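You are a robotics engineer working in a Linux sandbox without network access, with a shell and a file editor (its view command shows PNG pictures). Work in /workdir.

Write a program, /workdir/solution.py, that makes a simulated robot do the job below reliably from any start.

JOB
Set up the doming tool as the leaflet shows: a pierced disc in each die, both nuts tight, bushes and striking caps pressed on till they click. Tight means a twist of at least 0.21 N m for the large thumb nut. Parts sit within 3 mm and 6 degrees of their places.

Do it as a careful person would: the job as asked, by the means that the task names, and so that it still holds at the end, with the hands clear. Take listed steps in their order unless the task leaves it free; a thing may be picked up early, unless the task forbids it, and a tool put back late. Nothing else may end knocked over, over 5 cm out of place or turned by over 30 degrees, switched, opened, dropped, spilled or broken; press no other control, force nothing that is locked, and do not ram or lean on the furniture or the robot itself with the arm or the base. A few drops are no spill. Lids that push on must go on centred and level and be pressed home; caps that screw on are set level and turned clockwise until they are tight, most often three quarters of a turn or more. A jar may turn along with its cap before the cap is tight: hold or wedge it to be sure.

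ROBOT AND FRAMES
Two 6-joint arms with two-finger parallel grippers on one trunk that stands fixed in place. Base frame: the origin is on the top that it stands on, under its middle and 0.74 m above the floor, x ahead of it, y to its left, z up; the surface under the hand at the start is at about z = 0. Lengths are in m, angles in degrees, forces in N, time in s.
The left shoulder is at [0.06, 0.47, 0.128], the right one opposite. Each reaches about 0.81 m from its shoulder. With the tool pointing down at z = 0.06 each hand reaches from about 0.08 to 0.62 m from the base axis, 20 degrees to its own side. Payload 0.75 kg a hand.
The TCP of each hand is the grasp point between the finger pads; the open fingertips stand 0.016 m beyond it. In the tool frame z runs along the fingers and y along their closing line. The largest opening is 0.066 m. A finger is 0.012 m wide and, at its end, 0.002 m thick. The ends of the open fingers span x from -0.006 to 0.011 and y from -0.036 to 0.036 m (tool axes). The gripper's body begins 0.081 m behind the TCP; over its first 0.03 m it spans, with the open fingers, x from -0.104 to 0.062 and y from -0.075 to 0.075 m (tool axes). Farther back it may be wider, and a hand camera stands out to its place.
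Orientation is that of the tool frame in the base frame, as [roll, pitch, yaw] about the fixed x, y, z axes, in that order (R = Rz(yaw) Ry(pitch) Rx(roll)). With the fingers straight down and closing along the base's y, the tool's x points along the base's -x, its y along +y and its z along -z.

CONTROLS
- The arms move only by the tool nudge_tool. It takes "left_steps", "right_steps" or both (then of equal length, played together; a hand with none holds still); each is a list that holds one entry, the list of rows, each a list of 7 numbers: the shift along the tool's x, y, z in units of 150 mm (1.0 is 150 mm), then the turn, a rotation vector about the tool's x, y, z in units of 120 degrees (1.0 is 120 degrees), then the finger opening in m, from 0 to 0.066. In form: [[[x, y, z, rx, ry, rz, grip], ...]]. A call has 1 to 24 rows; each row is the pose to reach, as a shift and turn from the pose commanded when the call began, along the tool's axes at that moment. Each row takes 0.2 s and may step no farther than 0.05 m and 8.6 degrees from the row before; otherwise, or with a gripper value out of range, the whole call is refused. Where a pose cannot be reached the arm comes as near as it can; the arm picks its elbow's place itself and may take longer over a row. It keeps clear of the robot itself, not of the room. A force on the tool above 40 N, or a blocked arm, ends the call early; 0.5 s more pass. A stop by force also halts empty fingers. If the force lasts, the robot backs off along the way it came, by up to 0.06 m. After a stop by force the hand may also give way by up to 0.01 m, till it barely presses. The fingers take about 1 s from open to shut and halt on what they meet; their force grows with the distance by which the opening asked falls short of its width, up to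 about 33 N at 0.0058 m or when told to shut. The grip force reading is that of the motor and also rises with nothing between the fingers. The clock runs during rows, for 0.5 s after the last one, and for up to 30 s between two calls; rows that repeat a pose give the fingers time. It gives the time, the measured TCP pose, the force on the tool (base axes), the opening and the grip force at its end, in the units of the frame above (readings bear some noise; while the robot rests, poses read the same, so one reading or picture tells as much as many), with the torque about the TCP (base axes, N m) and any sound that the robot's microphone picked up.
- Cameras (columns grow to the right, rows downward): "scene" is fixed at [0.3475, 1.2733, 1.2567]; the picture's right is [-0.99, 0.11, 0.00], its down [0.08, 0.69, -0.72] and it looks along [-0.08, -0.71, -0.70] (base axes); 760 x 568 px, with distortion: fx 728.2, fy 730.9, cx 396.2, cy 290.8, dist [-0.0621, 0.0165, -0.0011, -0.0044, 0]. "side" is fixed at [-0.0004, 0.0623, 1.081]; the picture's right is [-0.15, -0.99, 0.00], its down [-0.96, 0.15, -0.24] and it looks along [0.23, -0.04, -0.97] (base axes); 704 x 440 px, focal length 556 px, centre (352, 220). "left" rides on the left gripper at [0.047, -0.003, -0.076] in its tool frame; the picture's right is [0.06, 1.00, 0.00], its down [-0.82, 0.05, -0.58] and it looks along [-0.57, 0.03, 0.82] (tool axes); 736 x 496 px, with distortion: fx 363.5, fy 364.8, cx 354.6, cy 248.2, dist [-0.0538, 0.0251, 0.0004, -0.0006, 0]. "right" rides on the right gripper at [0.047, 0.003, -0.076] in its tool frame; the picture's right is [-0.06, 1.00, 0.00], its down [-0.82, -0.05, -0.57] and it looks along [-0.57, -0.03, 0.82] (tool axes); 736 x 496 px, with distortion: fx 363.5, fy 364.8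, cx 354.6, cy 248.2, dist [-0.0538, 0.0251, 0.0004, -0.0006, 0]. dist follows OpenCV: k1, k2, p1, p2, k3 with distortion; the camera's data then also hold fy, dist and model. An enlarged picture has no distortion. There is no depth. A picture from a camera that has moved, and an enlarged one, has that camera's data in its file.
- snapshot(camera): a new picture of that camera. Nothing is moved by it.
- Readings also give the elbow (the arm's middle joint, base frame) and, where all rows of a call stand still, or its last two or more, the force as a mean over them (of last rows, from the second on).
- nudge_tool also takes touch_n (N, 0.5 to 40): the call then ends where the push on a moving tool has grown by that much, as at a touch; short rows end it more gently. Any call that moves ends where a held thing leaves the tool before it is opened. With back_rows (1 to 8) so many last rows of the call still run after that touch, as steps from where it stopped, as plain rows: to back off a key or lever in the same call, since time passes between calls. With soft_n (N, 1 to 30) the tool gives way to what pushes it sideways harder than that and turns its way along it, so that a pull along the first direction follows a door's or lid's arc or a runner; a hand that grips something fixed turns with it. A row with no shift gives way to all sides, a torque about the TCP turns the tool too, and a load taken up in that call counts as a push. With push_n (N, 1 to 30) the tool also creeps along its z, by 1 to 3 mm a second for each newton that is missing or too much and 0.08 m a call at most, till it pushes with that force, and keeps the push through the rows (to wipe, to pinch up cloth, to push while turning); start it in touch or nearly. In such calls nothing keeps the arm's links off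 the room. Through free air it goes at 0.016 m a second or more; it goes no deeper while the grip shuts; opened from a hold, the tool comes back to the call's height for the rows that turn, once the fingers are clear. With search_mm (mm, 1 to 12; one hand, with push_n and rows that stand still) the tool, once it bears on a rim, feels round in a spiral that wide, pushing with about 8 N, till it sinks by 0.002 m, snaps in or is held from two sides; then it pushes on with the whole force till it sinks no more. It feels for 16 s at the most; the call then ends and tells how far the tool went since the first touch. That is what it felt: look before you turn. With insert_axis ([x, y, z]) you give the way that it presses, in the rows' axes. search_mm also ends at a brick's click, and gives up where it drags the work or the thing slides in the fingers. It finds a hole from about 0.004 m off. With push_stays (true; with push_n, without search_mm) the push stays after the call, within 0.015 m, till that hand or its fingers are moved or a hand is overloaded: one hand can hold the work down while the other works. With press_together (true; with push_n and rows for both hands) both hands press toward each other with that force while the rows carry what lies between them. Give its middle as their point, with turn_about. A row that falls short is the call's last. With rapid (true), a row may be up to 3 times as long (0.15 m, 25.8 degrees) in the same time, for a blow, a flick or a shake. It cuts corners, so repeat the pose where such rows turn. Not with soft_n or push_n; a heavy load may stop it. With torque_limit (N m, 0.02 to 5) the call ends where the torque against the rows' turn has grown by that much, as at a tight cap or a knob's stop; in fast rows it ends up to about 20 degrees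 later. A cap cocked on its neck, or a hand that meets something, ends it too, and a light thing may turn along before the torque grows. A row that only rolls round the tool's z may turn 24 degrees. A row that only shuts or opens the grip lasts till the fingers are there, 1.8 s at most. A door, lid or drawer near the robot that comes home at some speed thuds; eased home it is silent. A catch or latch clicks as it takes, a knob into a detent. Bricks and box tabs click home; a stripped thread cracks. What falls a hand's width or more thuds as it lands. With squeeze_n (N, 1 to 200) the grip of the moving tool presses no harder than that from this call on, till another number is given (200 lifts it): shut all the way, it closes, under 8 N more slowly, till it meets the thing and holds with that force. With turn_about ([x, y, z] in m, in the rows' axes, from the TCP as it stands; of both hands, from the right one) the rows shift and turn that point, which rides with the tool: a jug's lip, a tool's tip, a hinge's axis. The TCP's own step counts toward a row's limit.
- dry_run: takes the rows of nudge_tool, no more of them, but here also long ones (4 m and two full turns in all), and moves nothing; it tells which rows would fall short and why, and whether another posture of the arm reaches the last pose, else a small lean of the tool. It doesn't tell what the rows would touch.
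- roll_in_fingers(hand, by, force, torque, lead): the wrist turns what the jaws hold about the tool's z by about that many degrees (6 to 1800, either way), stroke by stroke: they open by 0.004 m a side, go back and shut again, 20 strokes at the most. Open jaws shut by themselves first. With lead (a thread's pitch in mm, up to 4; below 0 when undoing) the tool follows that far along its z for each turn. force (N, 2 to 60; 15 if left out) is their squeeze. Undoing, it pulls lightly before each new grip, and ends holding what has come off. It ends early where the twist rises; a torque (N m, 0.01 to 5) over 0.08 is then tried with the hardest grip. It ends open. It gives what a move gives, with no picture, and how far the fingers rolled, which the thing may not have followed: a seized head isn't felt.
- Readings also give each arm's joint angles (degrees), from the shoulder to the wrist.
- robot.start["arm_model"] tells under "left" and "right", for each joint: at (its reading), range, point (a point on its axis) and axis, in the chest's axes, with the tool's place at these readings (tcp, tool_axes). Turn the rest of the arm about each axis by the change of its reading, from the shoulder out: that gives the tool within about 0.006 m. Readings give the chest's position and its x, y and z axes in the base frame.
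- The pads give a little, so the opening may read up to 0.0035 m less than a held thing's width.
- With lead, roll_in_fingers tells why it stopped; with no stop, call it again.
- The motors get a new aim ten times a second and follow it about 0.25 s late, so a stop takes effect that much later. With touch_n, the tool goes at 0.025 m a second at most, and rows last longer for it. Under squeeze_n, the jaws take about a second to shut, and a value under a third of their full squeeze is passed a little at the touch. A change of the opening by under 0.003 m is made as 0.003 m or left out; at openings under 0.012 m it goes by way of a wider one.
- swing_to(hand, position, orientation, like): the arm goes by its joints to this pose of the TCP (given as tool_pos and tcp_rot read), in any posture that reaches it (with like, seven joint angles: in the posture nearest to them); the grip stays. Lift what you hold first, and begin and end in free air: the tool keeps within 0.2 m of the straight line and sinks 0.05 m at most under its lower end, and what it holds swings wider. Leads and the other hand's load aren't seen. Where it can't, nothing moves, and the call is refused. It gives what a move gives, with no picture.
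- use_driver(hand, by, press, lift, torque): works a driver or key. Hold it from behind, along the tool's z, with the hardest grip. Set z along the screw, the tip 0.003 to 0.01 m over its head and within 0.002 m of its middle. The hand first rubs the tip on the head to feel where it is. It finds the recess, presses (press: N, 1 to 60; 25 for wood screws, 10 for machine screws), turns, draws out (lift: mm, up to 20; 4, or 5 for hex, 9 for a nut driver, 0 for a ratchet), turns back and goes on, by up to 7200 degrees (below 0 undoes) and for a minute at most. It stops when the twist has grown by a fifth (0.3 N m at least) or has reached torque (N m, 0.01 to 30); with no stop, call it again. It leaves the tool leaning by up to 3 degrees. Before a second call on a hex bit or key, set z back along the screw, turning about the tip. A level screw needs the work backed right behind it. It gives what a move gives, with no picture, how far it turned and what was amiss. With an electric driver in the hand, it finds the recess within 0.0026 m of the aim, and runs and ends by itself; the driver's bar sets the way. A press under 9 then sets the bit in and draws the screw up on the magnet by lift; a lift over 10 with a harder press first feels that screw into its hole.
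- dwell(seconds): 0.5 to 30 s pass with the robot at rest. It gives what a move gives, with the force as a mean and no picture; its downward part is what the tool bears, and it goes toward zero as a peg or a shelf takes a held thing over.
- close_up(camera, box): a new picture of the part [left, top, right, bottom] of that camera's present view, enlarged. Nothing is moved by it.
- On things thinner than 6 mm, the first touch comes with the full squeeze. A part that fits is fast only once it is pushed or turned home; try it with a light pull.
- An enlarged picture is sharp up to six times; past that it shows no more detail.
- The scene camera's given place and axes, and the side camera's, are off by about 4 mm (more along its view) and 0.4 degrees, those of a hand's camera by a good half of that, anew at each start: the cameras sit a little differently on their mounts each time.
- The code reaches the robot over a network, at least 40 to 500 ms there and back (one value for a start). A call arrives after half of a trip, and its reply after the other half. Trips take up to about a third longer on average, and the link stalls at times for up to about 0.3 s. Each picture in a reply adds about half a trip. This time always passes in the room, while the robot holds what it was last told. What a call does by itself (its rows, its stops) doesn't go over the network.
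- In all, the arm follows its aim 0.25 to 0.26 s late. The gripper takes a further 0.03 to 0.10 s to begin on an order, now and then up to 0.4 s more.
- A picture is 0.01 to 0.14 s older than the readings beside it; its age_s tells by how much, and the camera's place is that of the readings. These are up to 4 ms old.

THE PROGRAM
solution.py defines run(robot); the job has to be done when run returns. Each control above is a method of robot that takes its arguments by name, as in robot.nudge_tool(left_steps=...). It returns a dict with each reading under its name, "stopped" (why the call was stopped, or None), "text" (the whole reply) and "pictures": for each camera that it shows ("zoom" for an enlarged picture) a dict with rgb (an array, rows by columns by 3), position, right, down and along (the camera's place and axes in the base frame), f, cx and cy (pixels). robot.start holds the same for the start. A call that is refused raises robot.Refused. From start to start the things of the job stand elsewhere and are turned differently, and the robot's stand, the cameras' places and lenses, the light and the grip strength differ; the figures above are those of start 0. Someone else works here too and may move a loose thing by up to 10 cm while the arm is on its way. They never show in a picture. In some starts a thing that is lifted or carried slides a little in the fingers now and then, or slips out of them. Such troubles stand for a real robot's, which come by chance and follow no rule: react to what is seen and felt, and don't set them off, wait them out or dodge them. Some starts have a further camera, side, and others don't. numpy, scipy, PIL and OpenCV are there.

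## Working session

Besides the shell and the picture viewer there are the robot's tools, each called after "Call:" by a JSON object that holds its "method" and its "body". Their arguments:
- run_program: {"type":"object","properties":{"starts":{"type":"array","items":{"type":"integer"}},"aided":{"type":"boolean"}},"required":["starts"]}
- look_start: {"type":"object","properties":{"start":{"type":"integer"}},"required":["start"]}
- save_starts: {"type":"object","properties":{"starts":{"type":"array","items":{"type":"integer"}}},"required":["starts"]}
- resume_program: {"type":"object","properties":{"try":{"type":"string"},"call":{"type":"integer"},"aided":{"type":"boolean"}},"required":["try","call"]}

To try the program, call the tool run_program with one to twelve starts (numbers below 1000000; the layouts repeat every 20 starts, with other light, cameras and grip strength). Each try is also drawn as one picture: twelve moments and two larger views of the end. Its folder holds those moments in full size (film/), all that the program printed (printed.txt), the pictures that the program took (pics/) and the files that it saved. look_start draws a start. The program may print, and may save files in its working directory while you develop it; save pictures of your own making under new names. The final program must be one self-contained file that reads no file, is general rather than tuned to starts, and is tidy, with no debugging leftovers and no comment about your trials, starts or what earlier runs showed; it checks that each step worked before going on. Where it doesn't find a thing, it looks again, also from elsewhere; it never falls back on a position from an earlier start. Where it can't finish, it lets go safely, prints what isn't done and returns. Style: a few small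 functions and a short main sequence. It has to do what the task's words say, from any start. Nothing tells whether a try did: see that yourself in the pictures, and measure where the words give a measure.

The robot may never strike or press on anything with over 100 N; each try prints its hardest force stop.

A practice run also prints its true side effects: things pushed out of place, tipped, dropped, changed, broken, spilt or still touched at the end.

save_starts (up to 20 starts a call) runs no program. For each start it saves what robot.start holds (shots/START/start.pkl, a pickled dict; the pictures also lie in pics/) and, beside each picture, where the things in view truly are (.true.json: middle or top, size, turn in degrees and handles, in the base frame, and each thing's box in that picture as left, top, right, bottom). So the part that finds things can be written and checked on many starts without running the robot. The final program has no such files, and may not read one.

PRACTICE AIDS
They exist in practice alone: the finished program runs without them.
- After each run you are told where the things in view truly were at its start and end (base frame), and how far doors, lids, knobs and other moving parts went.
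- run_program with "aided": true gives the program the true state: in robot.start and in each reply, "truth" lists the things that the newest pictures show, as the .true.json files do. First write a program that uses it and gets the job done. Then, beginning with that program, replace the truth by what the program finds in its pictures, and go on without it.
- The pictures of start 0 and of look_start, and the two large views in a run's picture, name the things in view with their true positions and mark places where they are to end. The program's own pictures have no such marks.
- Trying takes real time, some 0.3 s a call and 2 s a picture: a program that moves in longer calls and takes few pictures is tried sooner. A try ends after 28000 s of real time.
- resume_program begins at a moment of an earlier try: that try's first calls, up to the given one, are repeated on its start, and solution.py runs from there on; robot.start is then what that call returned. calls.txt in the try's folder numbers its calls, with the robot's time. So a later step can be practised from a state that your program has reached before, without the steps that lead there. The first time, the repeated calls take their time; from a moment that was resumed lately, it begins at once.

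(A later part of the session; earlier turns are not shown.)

```bash
cd /workdir && ls && wc -l src/*.py dev/*.py && cat build.py && cat dev/common.py
```

```text
__pycache__
build.py
core.py
core0.py
dev
devlib.py
kin.py
m.py
old
ortho.py
pics
runs
sheet.py
shots
solution.py
src
start0
t0.py
t1.py
t2.py
t3.py
t4.py
t5.py
t6.py
t7.py
tp.py
truth.py
v
x1.py
x2.py
xlib.py
   60 src/10_geometry.py
  172 src/20_arm.py
  178 src/30_shapes.py
  170 src/40_vision.py
  144 src/50_calibrate.py
  154 src/60_find.py
  157 src/70_bench.py
  118 src/75_plan.py
  152 src/80_handle.py
   87 src/85_fasten.py
  109 src/90_main.py
   74 dev/common.py
   17 dev/e1.py
   11 dev/e2.py
   30 dev/e3.py
   21 dev/e4.py
   22 dev/e5.py
   21 dev/e6.py
    4 dev/e7.py
   20 dev/e8.py
    1 dev/full.py
   35 dev/survey.py
 1757 total
import sys,glob
parts=[open(f).read().rstrip('\n') for f in sorted(glob.glob('/workdir/src/*.py'))]
text='\n\n\n'.join(parts)+'\n'
open('/workdir/core.py','w').write(text)
for h in sys.argv[1:]:
    if h!='final': text+='\n\n'+open('/workdir/dev/common.py').read()+'\n'+open(f'/workdir/dev/{h}.py').read()
if sys.argv[1:]: open('/workdir/solution.py','w').write(text)
import pickle, time, os, json, sys, traceback
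np.set_printoptions(precision=1, suppress=True, linewidth=200)
_log=open('log.txt','w',buffering=1); _print=print
def print(*a,**k): _print(*a,file=_log,**k)
class Spy:
    def __init__(s, robot, n=0): s.r=robot; s.n=n; s.start=robot.start; s.Refused=robot.Refused; s.last=None; s.t=0
    def __getattr__(s, k):
        f=getattr(s.r,k)
        def g(**kw):
            s.n+=1; r=f(**kw); s.last=r; s.t=r.get('t',s.t)
            if r.get('stopped') and 'torque grew' not in r['stopped']: print('   STOP',s.n,k,r['stopped'][:110])
            if r.get('heard'): print('   HEARD',s.n,r['heard'])
            if k=='snapshot': DEV['rgb']=r['pictures'][kw['camera']]['rgb']; DEV['truth']=r.get('truth')
            return r
        return g
DEV=dict(pic=None,k=0,bench=None,spy=None,truth=None,all=[])
_look=Arm.look
def look(self):
    p=DEV['pic']=_look(self); DEV['drawn']=None; p.rgb=DEV['rgb']; p.n=DEV['spy'].n; DEV['all']=DEV['all'][-13:]+[p]; return p
Arm.look=look
def overlay(things, tag, p=None):
    if p is not None and p is not DEV['pic']: DEV['pic']=p; DEV['drawn']=None
    p=DEV['pic']
    if DEV['drawn'] is None:
        DEV['drawn']=(255*(p.rgb/255.)**.7).astype(np.uint8); DEV['drawn']=cv2.resize(DEV['drawn'],None,fx=2,fy=2,interpolation=cv2.INTER_CUBIC); DEV['name']='o%04d_%s.jpg'%(p.n,tag)
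    o=DEV['drawn']
    for t,others,col in things:
        P,_=p.outline(t.shape,t.frame,others)
        if len(P):
            for u,v in (p.pixels(apply(inv(p.camera)@t.frame,P))+.5)*2-.5: cv2.circle(o,(int(u*16),int(v*16)),16,col,-1,cv2.LINE_AA,4)
    cv2.imwrite(DEV['name'],o[...,::-1],[1,80])
def f1(v): return '['+' '.join('%.1f'%x for x in v)+']'
def diff(a,b): return '%s%s'%(f1((b[:3,3]-a[:3,3])/MM),f1(turn_vector(b[:3,:3]@a[:3,:3].T)/DEG))
def note(what, arm, part, frame=None, score=None):
    b=DEV['bench']; head='%4d %4.0fs %s %s %s'%(DEV['spy'].n,DEV['spy'].t,arm.side[0] if arm else '-',getattr(part,'kind',''),what)
    if what in('seat','check'):
        print(head,diff(part.frame,frame),'%.2f'%score); overlay([(Thing(part.kind,frame),b.things(part),(0,255,0))],what+part.kind)
    elif what=='hand':
        g=inv(arm.tool)@frame; g0=inv(b.grasp); print(head,diff(g0,g),'%.2f %.2f'%tuple(r.score for r in score),'SLID' if frame is score[1].frame else ''); overlay([(Thing(part.kind,frame),[],(0,255,0))],what+part.kind)
    elif what=='assembly':
        print(head,diff(part.frame,frame),'%.2f'%score); T=[Thing(t.kind,frame@inv(part.frame)@t.frame) for t in b.assembly]
        overlay([(t,[u for u in T if u is not t]+b.loose+[b.held]*bool(b.held),(255,0,255)) for t in T],what)
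    elif what=='grip': print(head,'open %.1f'%(arm.opening/MM),f1((arm.tool[:3,3]-part.frame[:3,3])/MM))
    elif what in('lower','press','lowered'):
        DEV['low']=DEV.get('low','')+' %s%.0f'%(f1((apply(arm.tool,score)-frame)/MM),arm.force[2])
        if what!='lower': print(head,DEV.pop('low'),'%.1f'%(arm.opening/MM))
    elif what=='stroke': print(head,f1((arm.tool[:3,3]-part.frame[:3,3])/MM),round(arm.joints[5]/DEG),f1(np.array(score[1:])*100))
    elif what=='leg':
        if arm: print(head,part.part.kind,f1(part.part.middle/MM),'lean %.0f'%(np.arccos(np.clip(part.frame[2,2],-1,1))/DEG),'tool %.0f pitch %.0f cost %.1f'%(tilt(part.tool)/DEG,tilt(inv(part.frame)@part.tool)/DEG,part.cost),'' if part.goal is frame else 'STAGE '+f1(part.goal[:3,3]/MM)+f1(part.goal[:3,2]))
    elif what=='found':
        print(head,' '.join('%s%s%s%.2f'%(t.kind[:3],(t.middle/MM).round().astype(int).tolist(),'T%.0f:'%(np.arccos(np.clip(t.frame[2,2],-1,1))/DEG) if t.frame[2,2]<.997 else '',getattr(t,'score',0)) for t in b.loose).replace(', ',','),'MISSING %s'%list(filter(b.missing,PARTS)) if list(filter(b.missing,PARTS)) else '')
        for p in DEV['all'][-(14 if DEV['spy'].n<45 else 6):]: overlay([(t,[],(0,255,0)) for t in b.loose],'found',p)
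def save(b,tag):
    st=dict(arms=[{k:v for k,v in a.__dict__.items() if k!='robot'} for a in b.arms],active=b.arms.index(b.arm),done=DEV['done'],**{k:[(t.kind,t.frame) for t in getattr(b,k)] for k in('fixed','loose','assembly')})
    pickle.dump(st,open('ck%04d.pkl'%DEV['spy'].n,'wb')); print('== checkpoint',DEV['spy'].n,tag,time.strftime('%X'))
def begin(robot):
    cfg=json.load(open('/workdir/dev/resume.json')) if robot.start.get('t',0)>0 else None
    spy=DEV['spy']=Spy(robot,cfg['call'] if cfg else 0); DEV['done']=0
    if not cfg:
        b=DEV['bench']=Bench(spy); b.survey(); save(b,'survey'); return b
    st=pickle.load(open('/workdir/runs/%s/ck%04d.pkl'%(cfg['try'],cfg['call']),'rb')); b=DEV['bench']=Bench.__new__(Bench); b.arms=[]; b.held=b.grasp=None; DEV['done']=st['done']
    for d in st['arms']: a=Arm.__new__(Arm); a.__dict__=d; a.robot=spy; b.arms.append(a)
    b.arm=b.arms[st['active']]
    for k in('fixed','loose','assembly'): setattr(b,k,[Thing(*t) for t in st[k]])
    return b
def run(robot):
    b=begin(robot); todo=[(step,x) for step in STEPS for x in step.xs]
    lim=json.load(open('/workdir/dev/resume.json')).get('upto',99)
    try:
        while DEV['done']<min(len(todo),lim):
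            install(b,*todo[DEV['done']]); DEV['done']+=1; save(b,todo[DEV['done']-1][0].kind)
        print('DONE')
    except (Setback,robot.Refused) as e: print('GAVE UP',e)
    withdraw(b)
```

```bash
cd /workdir && cat src/0* src/10* src/20* src/30* 2>/dev/null
```

```text
from collections import namedtuple
from contextlib import suppress
from functools import cached_property
from itertools import product

import cv2
import numpy as np
from numpy.linalg import inv, norm
from scipy.ndimage import gaussian_filter, maximum_filter
from scipy.spatial.transform import Rotation

MM = 0.001
DEG = np.pi / 180
X, Y, Z = np.eye(3)
ORIGIN = np.zeros(3)
LEVEL = np.eye(3)


# ---------------------------------------------------------------- geometry

def unit(v):
    return v / np.maximum(norm(v, axis=-1, keepdims=True), 1e-12)


def turn(vector):
    """Rotation matrix of a rotation vector (or of an array of them)."""
    return Rotation.from_rotvec(vector).as_matrix()


def turn_vector(rotation):
    return Rotation.from_matrix(rotation).as_rotvec()


def pose(rotation=LEVEL, position=ORIGIN):
    result = np.eye(4)
    result[:3, :3], result[:3, 3] = rotation, position
    return result


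def apply(frame, points):
    return points @ frame[:3, :3].T + frame[:3, 3]


def shifted(frame, offset):
    return pose(position=offset) @ frame


def nudged(frame, twist):
    """The frame shifted by twist[:3] and turned about its own origin by twist[3:]."""
    return pose(turn(twist[3:]) @ frame[:3, :3], frame[:3, 3] + twist[:3])


def tilt(frame):
    """The angle between a frame's z axis and the vertical."""
    return np.arccos(min(1, abs(frame[2, 2])))


def hand_axes(heading, pitch=0.0):
    """Fingers down, hand camera looking toward `heading`, tips swung that way by `pitch`."""
    return turn(heading * Z) @ turn((np.pi - pitch) * Y)
# ---------------------------------------------------------------- arms

UPPER_ARM, FOREARM, HAND_LENGTH = np.array([0.05955, 0, 0.3]), 0.3, 0.2
JOINT_LOW = np.array([-170, -100, 27, -150, 15, -166]) * DEG
JOINT_HIGH = np.array([170, 66, 172, 150, 120, 166]) * DEG
STIFFNESS = np.array([43, 252, 249, 10.4, 37, 10.4])
SLACK = np.array([0.31, 0.12, 0.46, 0.13, 0.12, 0.3]) * DEG
WIDE_OPEN = 0.066


class Setback(Exception):
    """A step went wrong in a way that calls for a new look and a new try."""


class Arm:
    """One arm. Poses are true ones: `offset` holds what the joints truly have beyond their readings."""

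    def __init__(self, robot, side):
        self.robot, self.side, self.sign = robot, side, 1 if side == "left" else -1
        self.shoulder = np.add(robot.start["arm_model"][side]["point"][1], robot.start["chest position"])
        self.offset = np.zeros(6)
        self.grip, self.heard = WIDE_OPEN, ""
        self.take(robot.start)
        self.forget_aim()
        self.given_mount = inv(self.forward(self.joints)) @ camera_pose(robot.start["pictures"][side])
        self.mount = self.given_mount

    def frames(self, q):
        """Axis and place of each joint, and the tool's pose."""
        rotation, place, axes, places = LEVEL, self.shoulder, [], []
        links = ORIGIN, UPPER_ARM, FOREARM * X, ORIGIN, ORIGIN, HAND_LENGTH * X
        turns = turn(np.array([Z, Y, Y, X, Y, X]) * (q - [0, 0, np.pi / 2, 0, 0, 0])[:, None])
        for axis, step, link in zip((Z, Y, Y, X, Y, X), turns, links):
            axes.append(rotation @ axis)
            places.append(place)
            rotation = rotation @ step
            place = place + rotation @ link
        return np.array(axes), np.array(places), pose(rotation @ [Z, Y, -X], place)

    def forward(self, q):
        return self.frames(q)[2]

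    def inverse(self, tool):
        """Joint angles for a tool pose, elbow up; the arm is stretched out where it can't reach."""
        wrist = tool[:3, 3] - HAND_LENGTH * tool[:3, 2] - self.shoulder
        upper, span = norm(UPPER_ARM), norm(wrist)
        corner = np.arccos(np.clip((span ** 2 - upper ** 2 - FOREARM ** 2) / (2 * upper * FOREARM), -1, 1))
        rise = np.arcsin(wrist[2] / span) + np.arctan2(FOREARM * np.sin(corner), upper + FOREARM * np.cos(corner))
        bend, azimuth = np.arctan2(UPPER_ARM[0], UPPER_ARM[2]), np.arctan2(wrist[1], wrist[0])
        w = (turn(azimuth * Z) @ turn((corner - rise) * Y)).T @ tool[:3, :3] @ [-Z, Y, X]
        return np.array([azimuth, np.pi / 2 - rise - bend, corner + bend, np.arctan2(w[1, 0], -w[2, 0]),
                         np.arccos(np.clip(w[0, 0], -1, 1)), np.arctan2(w[0, 1], w[0, 2])])

    def margin(self, tool):
        """How far the joints are from the ends of their useful range at this pose."""
        q = self.inverse(tool)
        return min((q - JOINT_LOW).min(), (JOINT_HIGH - q).min())

    def sag(self, q, push=ORIGIN):
        """How far the aim must lead the joints to bear the arm's weight and to give this push."""
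        axes, places, tool = self.frames(q)
        torque = np.zeros(6)
        for joints, point, force in ((2, places[2], 5.2 * Z), (3, places[3], 4.0 * Z),
                                     (6, apply(tool, np.array([0, 0, -0.13])), 4.5 * Z), (6, tool[:3, 3], push)):
            torque[:joints] += (axes * np.cross(point - places, force)).sum(1)[:joints]
        return torque / STIFFNESS

    def take(self, reply):
        axes = Rotation.from_euler("xyz", reply[self.side + "_tcp_rot"], degrees=True).as_matrix()
        self.joints = self.inverse(pose(axes, reply[self.side + "_tool_pos"]))
        self.opening, self.stopped = reply[self.side + "_opening"], reply["stopped"]
        self.force, self.torque = np.array(reply[self.side + "_ft_force"]), np.array(reply[self.side + "_torque"])
        self.heard += str(reply.get("heard", ""))

    def forget_aim(self):
        """Guess the motors' aim anew, after the robot has moved it by itself."""
        self.aim = self.joints + self.sag(self.joints)

    @property
    def tool(self):
        return self.forward(self.joints + self.offset)

    def path(self, start, goal, step):
        """Joint readings along a straight line, with the wrist turning the way its joints allow."""
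        q0, q1 = self.inverse(start), self.inverse(goal)
        swing = max(abs(q1 - q0)[3:].max(), norm(turn_vector(goal[:3, :3] @ start[:3, :3].T)))
        count = int(max(norm(goal[:3, 3] - start[:3, 3]) / step, swing / (7 * DEG))) + 1
        return [self.inverse(pose(self.forward(q0 + t * (q1 - q0))[:3, :3], (1 - t) * start[:3, 3] + t * goal[:3, 3]))
                - self.offset for t in np.arange(1, count + 1) / count]

    def slack(self, q):
        """How far the aim must lead each joint to overcome its friction."""
        return SLACK + abs(self.sag(q)) * [0, 0.49, 0, 0, 0, 0]

    def move(self, *goals, step=0.04, push=ORIGIN, free=True):
        """Go through these poses, leading each joint by its sag and friction."""
        aims, before, last, start = [], self.joints, self.joints, self.tool
        lead = np.clip((self.aim - before - self.sag(before)) / self.slack(before), -1, 1)
        for goal in goals:
            for q in self.path(start, goal, step):
                moving = abs(q - last) > 0.04 * DEG
                lead, last = np.where(moving, np.sign(q - last), lead), np.where(moving, q, last)
                aims.append(q + self.sag(q, push) + lead * self.slack(q))
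            start = goal
        self.send(aims + aims[-1:])
        if free:
            resting, slack = self.joints + self.sag(self.joints), self.slack(self.joints)
            slid = lead * (self.joints - before) > 0.15 * DEG
            self.aim += 0.6 * slid * (resting + lead * slack - self.aim)
            self.aim = np.clip(self.aim, resting - slack, resting + slack)

    def creep(self, place, point=ORIGIN, free=True):
        """Lower a point that rides with the tool to a place. The wrist, which has least friction, steers sideways."""
        q = self.inverse(shifted(self.tool, min(0, (place - apply(self.tool, point))[2]) * Z))
        axes, places, tool = self.frames(q)
        levers = np.cross(axes, apply(tool, point) - places)[3:5, :2]
        q[3:5] += np.linalg.solve(levers @ levers.T + 1e-4 * np.eye(2), levers @ (place - apply(tool, point))[:2])
        self.move(self.forward(q), step=0.004, free=free)

    def settle(self, place, point=ORIGIN, tolerance=0.7 * MM):
        """Creep till the point is that near to the place."""
        for _ in range(4):
            self.creep(place, point)
            error = apply(self.tool, point) - place
            if norm(error[:2]) < tolerance and error[2] < tolerance:
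                break

    def look(self):
        reply = self.robot.snapshot(camera=self.side)
        self.heard += str(reply.get("heard", ""))
        return Picture(self, reply["pictures"][self.side])

    def send(self, aims, **options):
        """Play joint aims as rows of nudge_tool."""
        rows = [self.aim]
        for aim in aims:
            change = inv(self.forward(rows[-1])) @ self.forward(aim)
            count = int(max(norm(change[:3, 3]) / 0.047, norm(turn_vector(change[:3, :3])) / (8.2 * DEG))) + 1
            rows += list(np.linspace(rows[-1], aim, count + 1)[1:])
        for first in range(1, len(rows), 24):
            batch, back = rows[first:first + 24], inv(self.forward(self.aim))
            steps = [back @ self.forward(aim) for aim in batch]
            steps = [np.r_[s[:3, 3] / 0.15, turn_vector(s[:3, :3]) / (120 * DEG), self.grip].tolist() for s in steps]
            self.play(steps, batch[-1], **options)

    def play(self, steps, aim, **options):
        self.take(self.robot.nudge_tool(**{self.side + "_steps": [steps]}, **options))
        self.aim = aim.copy()
        if self.stopped:
            self.forget_aim()
            if "torque grew" not in self.stopped:
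                raise Setback(self.stopped)

    def roll(self, angle, step=22 * DEG, **options):
        """Turn the last joint alone."""
        angles = np.linspace(0, angle, int(abs(angle) / step) + 2)[1:]
        steps = [[0, 0, 0, 0, 0, each / (120 * DEG), self.grip] for each in angles]
        self.play(steps, self.aim + angle * np.eye(6)[5], **options)

    def bear_down(self, force):
        """Press straight down by this much more."""
        change = self.sag(self.joints, -force * Z) - self.sag(self.joints)
        self.send([self.aim + share * change for share in (0.4, 0.7, 1, 1)])

    def set_grip(self, opening, squeeze=200):
        self.grip = float(np.clip(opening, 0, WIDE_OPEN))
        self.send([self.aim], squeeze_n=squeeze)


def camera_pose(picture):
    axes = np.array([picture["right"], picture["down"], picture["along"]]).T
    return pose(turn(turn_vector(axes)), picture["position"])
# ---------------------------------------------------------------- shapes

class Shape:
    """Turned solids on upright axes, with an optional block and loose lines. Sizes are given in mm."""

    def __init__(self, *profiles, at=(0,), block=None, holes=(), lines=()):
        self.block = None if block is None else np.array([[-block[0] / 2, -block[1] / 2, 0],
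                                                          [block[0] / 2, block[1] / 2, block[2]]]) * MM
        self.holes = np.array(holes) * MM
        edges, walls = [straight_edge(*np.array(line) * MM, ORIGIN) for line in lines], []
        for profile, x in zip(profiles, np.array(at) * MM):
            corners = np.array(profile) * MM
            sides = np.roll(corners, -1, 0) - corners
            outward = unit(sides[:, ::-1] * [1, -1])
            walls += [(x, *corner, side[0], side[1] or 1e-5) for corner, side in zip(corners, sides)]
            edges += [round_edge(x, *corner, normal)
                      for corner, normal in zip(corners, unit(outward + np.roll(outward, 1, 0))) if corner[0]]
        if block:
            corners = self.block[1] * [[1, 1, 1], [-1, 1, 1], [-1, -1, 1], [1, -1, 1]]
            for a, b in zip(corners, np.roll(corners, 1, 0)):
                out = unit((a + b) * [1, 1, 0])
                edges += [straight_edge(a, b, out + Z), straight_edge(a * [1, 1, 0], b * [1, 1, 0], out - Z)]
            edges += [round_edge(x, r, self.block[1, 2], (-1, 1)) for x, r in self.holes]
        self.walls = np.reshape(walls, (-1, 5))
        self.edges = np.concatenate(edges, axis=1)
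        low, high = self.edges[0].min(0), self.edges[0].max(0)
        self.height, self.radius = high[2], high[1]
        self.middle, self.extent = (low + high) / 2, norm(high - low) / 2
        if block:
            self.flesh = self.edges[0] * [0.9, 0.9, 0] + self.height * Z
        elif profiles:
            core = (corners + corners.mean(0)) / 2
            self.flesh = np.vstack([round_edge(0, r, z, (0, 0))[0, ::3] for r, z in core])

    def outline(self, eye):
        """Points and directions of the edges and silhouettes that face an eye at this place."""
        edges = [self.edges]
        for x, r, z, _, rise in self.walls[(self.walls[:, 4] > 3 * MM) & (self.walls[:, 3] == 0)]:
            spread = np.arccos(min(1, r / np.hypot(eye[0] - x, eye[1])))
            for angle in np.arctan2(eye[1], eye[0] - x) + np.array([spread, -spread]):
                out = np.array([np.cos(angle), np.sin(angle), 0])
                edges.append(straight_edge(x * X + r * out + z * Z, x * X + r * out + (z + rise) * Z, out))
        points, tangents, normals = np.concatenate(edges, axis=1)
        seen = ~self.hides(eye, points + 0.15 * MM * normals)
        return points[seen], tangents[seen]

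    def hides(self, eye, points):
        """Which of these points the solid hides from the eye."""
        ray = eye - points
        x, r, z, widen, rise = self.walls.T[:, :, None]
        dx, dy, dz = points[:, 0] - x, points[:, 1], points[:, 2] - z
        here, rate = r + widen / rise * dz, widen / rise * ray[:, 2]
        a, b = ray[:, 0] ** 2 + ray[:, 1] ** 2 - rate ** 2, ray[:, 0] * dx + ray[:, 1] * dy - rate * here
        with np.errstate(all="ignore"):
            t = (np.sqrt(b * b - a * (dx * dx + dy * dy - here * here)) * [[[1]], [[-1]]] - b) / a
            covered = ((t > 0) & (t < 1) & (abs((dz + t * ray[:, 2]) / rise - 0.5) < 0.5)).any((0, 1))
            if self.block is not None:
                t = (self.block[:, None] - points) / ray
                ends = np.array([np.maximum(t.min(0).max(1), 0), np.minimum(t.max(0).min(1), 1)])
                inside, spots = ends[0] < ends[1], (points + ends[..., None] * ray)[..., :2]
                for x, r in self.holes:
                    inside &= norm(spots - [x, 0], axis=-1).max(0) > r
                covered |= inside
        return covered


def straight_edge(a, b, normal):
    count = int(np.clip(norm(b - a) / (2 * MM), 3, 50))
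    points = a + (b - a) * (np.arange(count)[:, None] + 0.5) / count
    return np.array(np.broadcast_arrays(points, unit(b - a), unit(normal)))


def round_edge(x, r, z, normal):
    angle = np.linspace(0, 2 * np.pi, int(np.clip(np.pi * r / MM, 14, 64)), endpoint=False)
    out = np.c_[np.cos(angle), np.sin(angle), 0 * angle]
    return np.array([x * X + r * out + z * Z, np.cross(Z, out), normal[0] * out + normal[1] * Z])


def tube(inner, outer, top, bottom=0):
    return [(inner, bottom), (outer, bottom), (outer, top), (inner, top)]


RING = [(28.8, 17.2), (34.1, 17.2), (34.1, 23.5), (30.3, 23.5), (28.8, 21)]
POST = [(0, 17.2), (6, 17.2), (6, 67), (4, 67), (4, 90), (3, 91), (0, 91)]
SHAPES = {
    "left board": Shape(block=(250, 220, 9)),
    "right board": Shape(block=(250, 240, 9)),
    "bolster": Shape(RING, RING, POST, POST, at=(36, -36, 98, -98), block=(239.5, 79.2, 17.2)),
    "plate": Shape(block=(228, 57.7, 10), holes=((36, 22.3), (-36, 22.3), (98, 6.3), (-98, 6.3))),
    "die": Shape([(0, 0), (27.9, 0), (27.9, 30), (23, 30), (21.1, 28.3), (18.6, 28.3), (0, 20)]),
    "disc": Shape(tube(19.4, 20.45, 0.9)),
    "sleeve": Shape(tube(6.3, 11.7, 41.6)),
    "washer": Shape([(4.3, 0), (11.7, 0), (11.7, 4), (5.6, 4), (4.3, 2.8)]),
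    "nut": Shape(tube(4, 14.7, 15)),
    "bush": Shape([(18.5, 0), (21.8, 0), (21.8, 9.2), (26.4, 9.2), (26.4, 21.7), (20.4, 21.7), (18.5, 19.7)]),
    "punch": Shape([(0, 0), (18.05, 5), (18.05, 61.3), (8, 61.7), (8, 68.1), (6.4, 69.7), (0, 69.7)]),
    "cap": Shape([(0, 0), (19, 0), (19, 15.6), (0, 19)]),
    "holder": Shape(tube(18.4, 24.8, 22.6)),
    "disc stand": Shape(tube(0, 11, 14)),
    "washer stand": Shape(tube(0, 7, 10)),
    "sleeve peg": Shape(tube(0, 5, 15)),
    "nut peg": Shape(tube(0, 3, 8)),
}
FINGER_EDGE = np.array([[15, 17, -17.2], [8.78, 0.14, 16.8], [-1.13, -0.16, 16], [-13, 3.25, -15]])
FINGER_SHADOWS = (np.array([*FINGER_EDGE, [19.5, 29, -41], [0, 60, -45], [-40, 60, -45], [-28.5, 7.6, -55]]),
                  np.array([[32.5, 5, -52], [32.5, 70, -52], [5, 10, -60], [5, 70, -60]]))


def both_fingers(points, opening):
    """Points given for one finger in mm from its inner face, placed on both fingers at this opening."""
    one = points + [0, opening / MM / 2, 0]
    return one, one * [1, -1, 1]


class Thing:
    def __init__(self, kind, frame):
        self.kind, self.shape, self.frame = kind, SHAPES[kind], frame

    @property
    def middle(self):
        return apply(self.frame, self.shape.middle)

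    @property
    def lowest(self):
        return apply(self.frame, self.shape.edges[0])[:, 2].min()

    @property
    def solid(self):
        """Bodies that enclose it: (frame at the middle, half length, half width, half height, corner radius)."""
        shape, bodies = self.shape, []
        if shape.block is not None:
            bodies.append((shape.block.mean(0), *(shape.block[1] - shape.block.mean(0)), 0))
        for x, r, z, widen, rise in shape.walls[(shape.walls[:, 4] > 0.5 * MM) & (shape.walls[:, 3] >= 0)]:
            bodies.append(([x, 0, z + rise / 2], 0, 0, rise / 2, r + widen))
        return [(self.frame @ pose(position=middle), *sizes) for middle, *sizes in bodies]


class Group:
    """Several things seen as one rigid shape, in the frame of the first."""

    def __init__(self, things):
        self.members = [Thing(thing.kind, inv(things[0].frame) @ thing.frame) for thing in things]
        self.middle = things[0].shape.middle

    def outline(self, eye):
        edges = []
        for member in self.members:
            points, tangents = member.shape.outline(apply(inv(member.frame), eye))
            points = apply(member.frame, points)
            seen = ~hidden(eye, points, [other for other in self.members if other is not member])
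            edges.append([points[seen], tangents[seen] @ member.frame[:3, :3].T])
        return np.concatenate(edges, axis=1)


def hidden(eye, points, things):
    """Which of these points the things hide from the eye."""
    rays, result = unit(points - eye), np.zeros(len(points), bool)
    for thing in things:
        toward = thing.middle - eye
        near = ~result & ((rays @ toward) ** 2 > toward @ toward - thing.shape.extent ** 2)
        if near.any():
            back = inv(thing.frame)
            result[near] = thing.shape.hides(apply(back, eye), apply(back, points[near] - 2 * MM * rays[near]))
    return result


def distance(points, bodies):
    """Distance from each point to the nearest of these bodies; below zero inside one."""
    nearest = np.full(points.shape[:-1], np.inf)
    for frame, length, width, height, radius in bodies:
        local = abs((points - frame[:3, 3]) @ frame[:3, :3]) - [length, width, height]
        side = corner_distance(local[..., 0], local[..., 1]) - radius
        nearest = np.minimum(nearest, corner_distance(side, local[..., 2]))
    return nearest


def corner_distance(a, b):
    return np.hypot(np.maximum(a, 0), np.maximum(b, 0)) + np.minimum(np.maximum(a, b), 0)
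```

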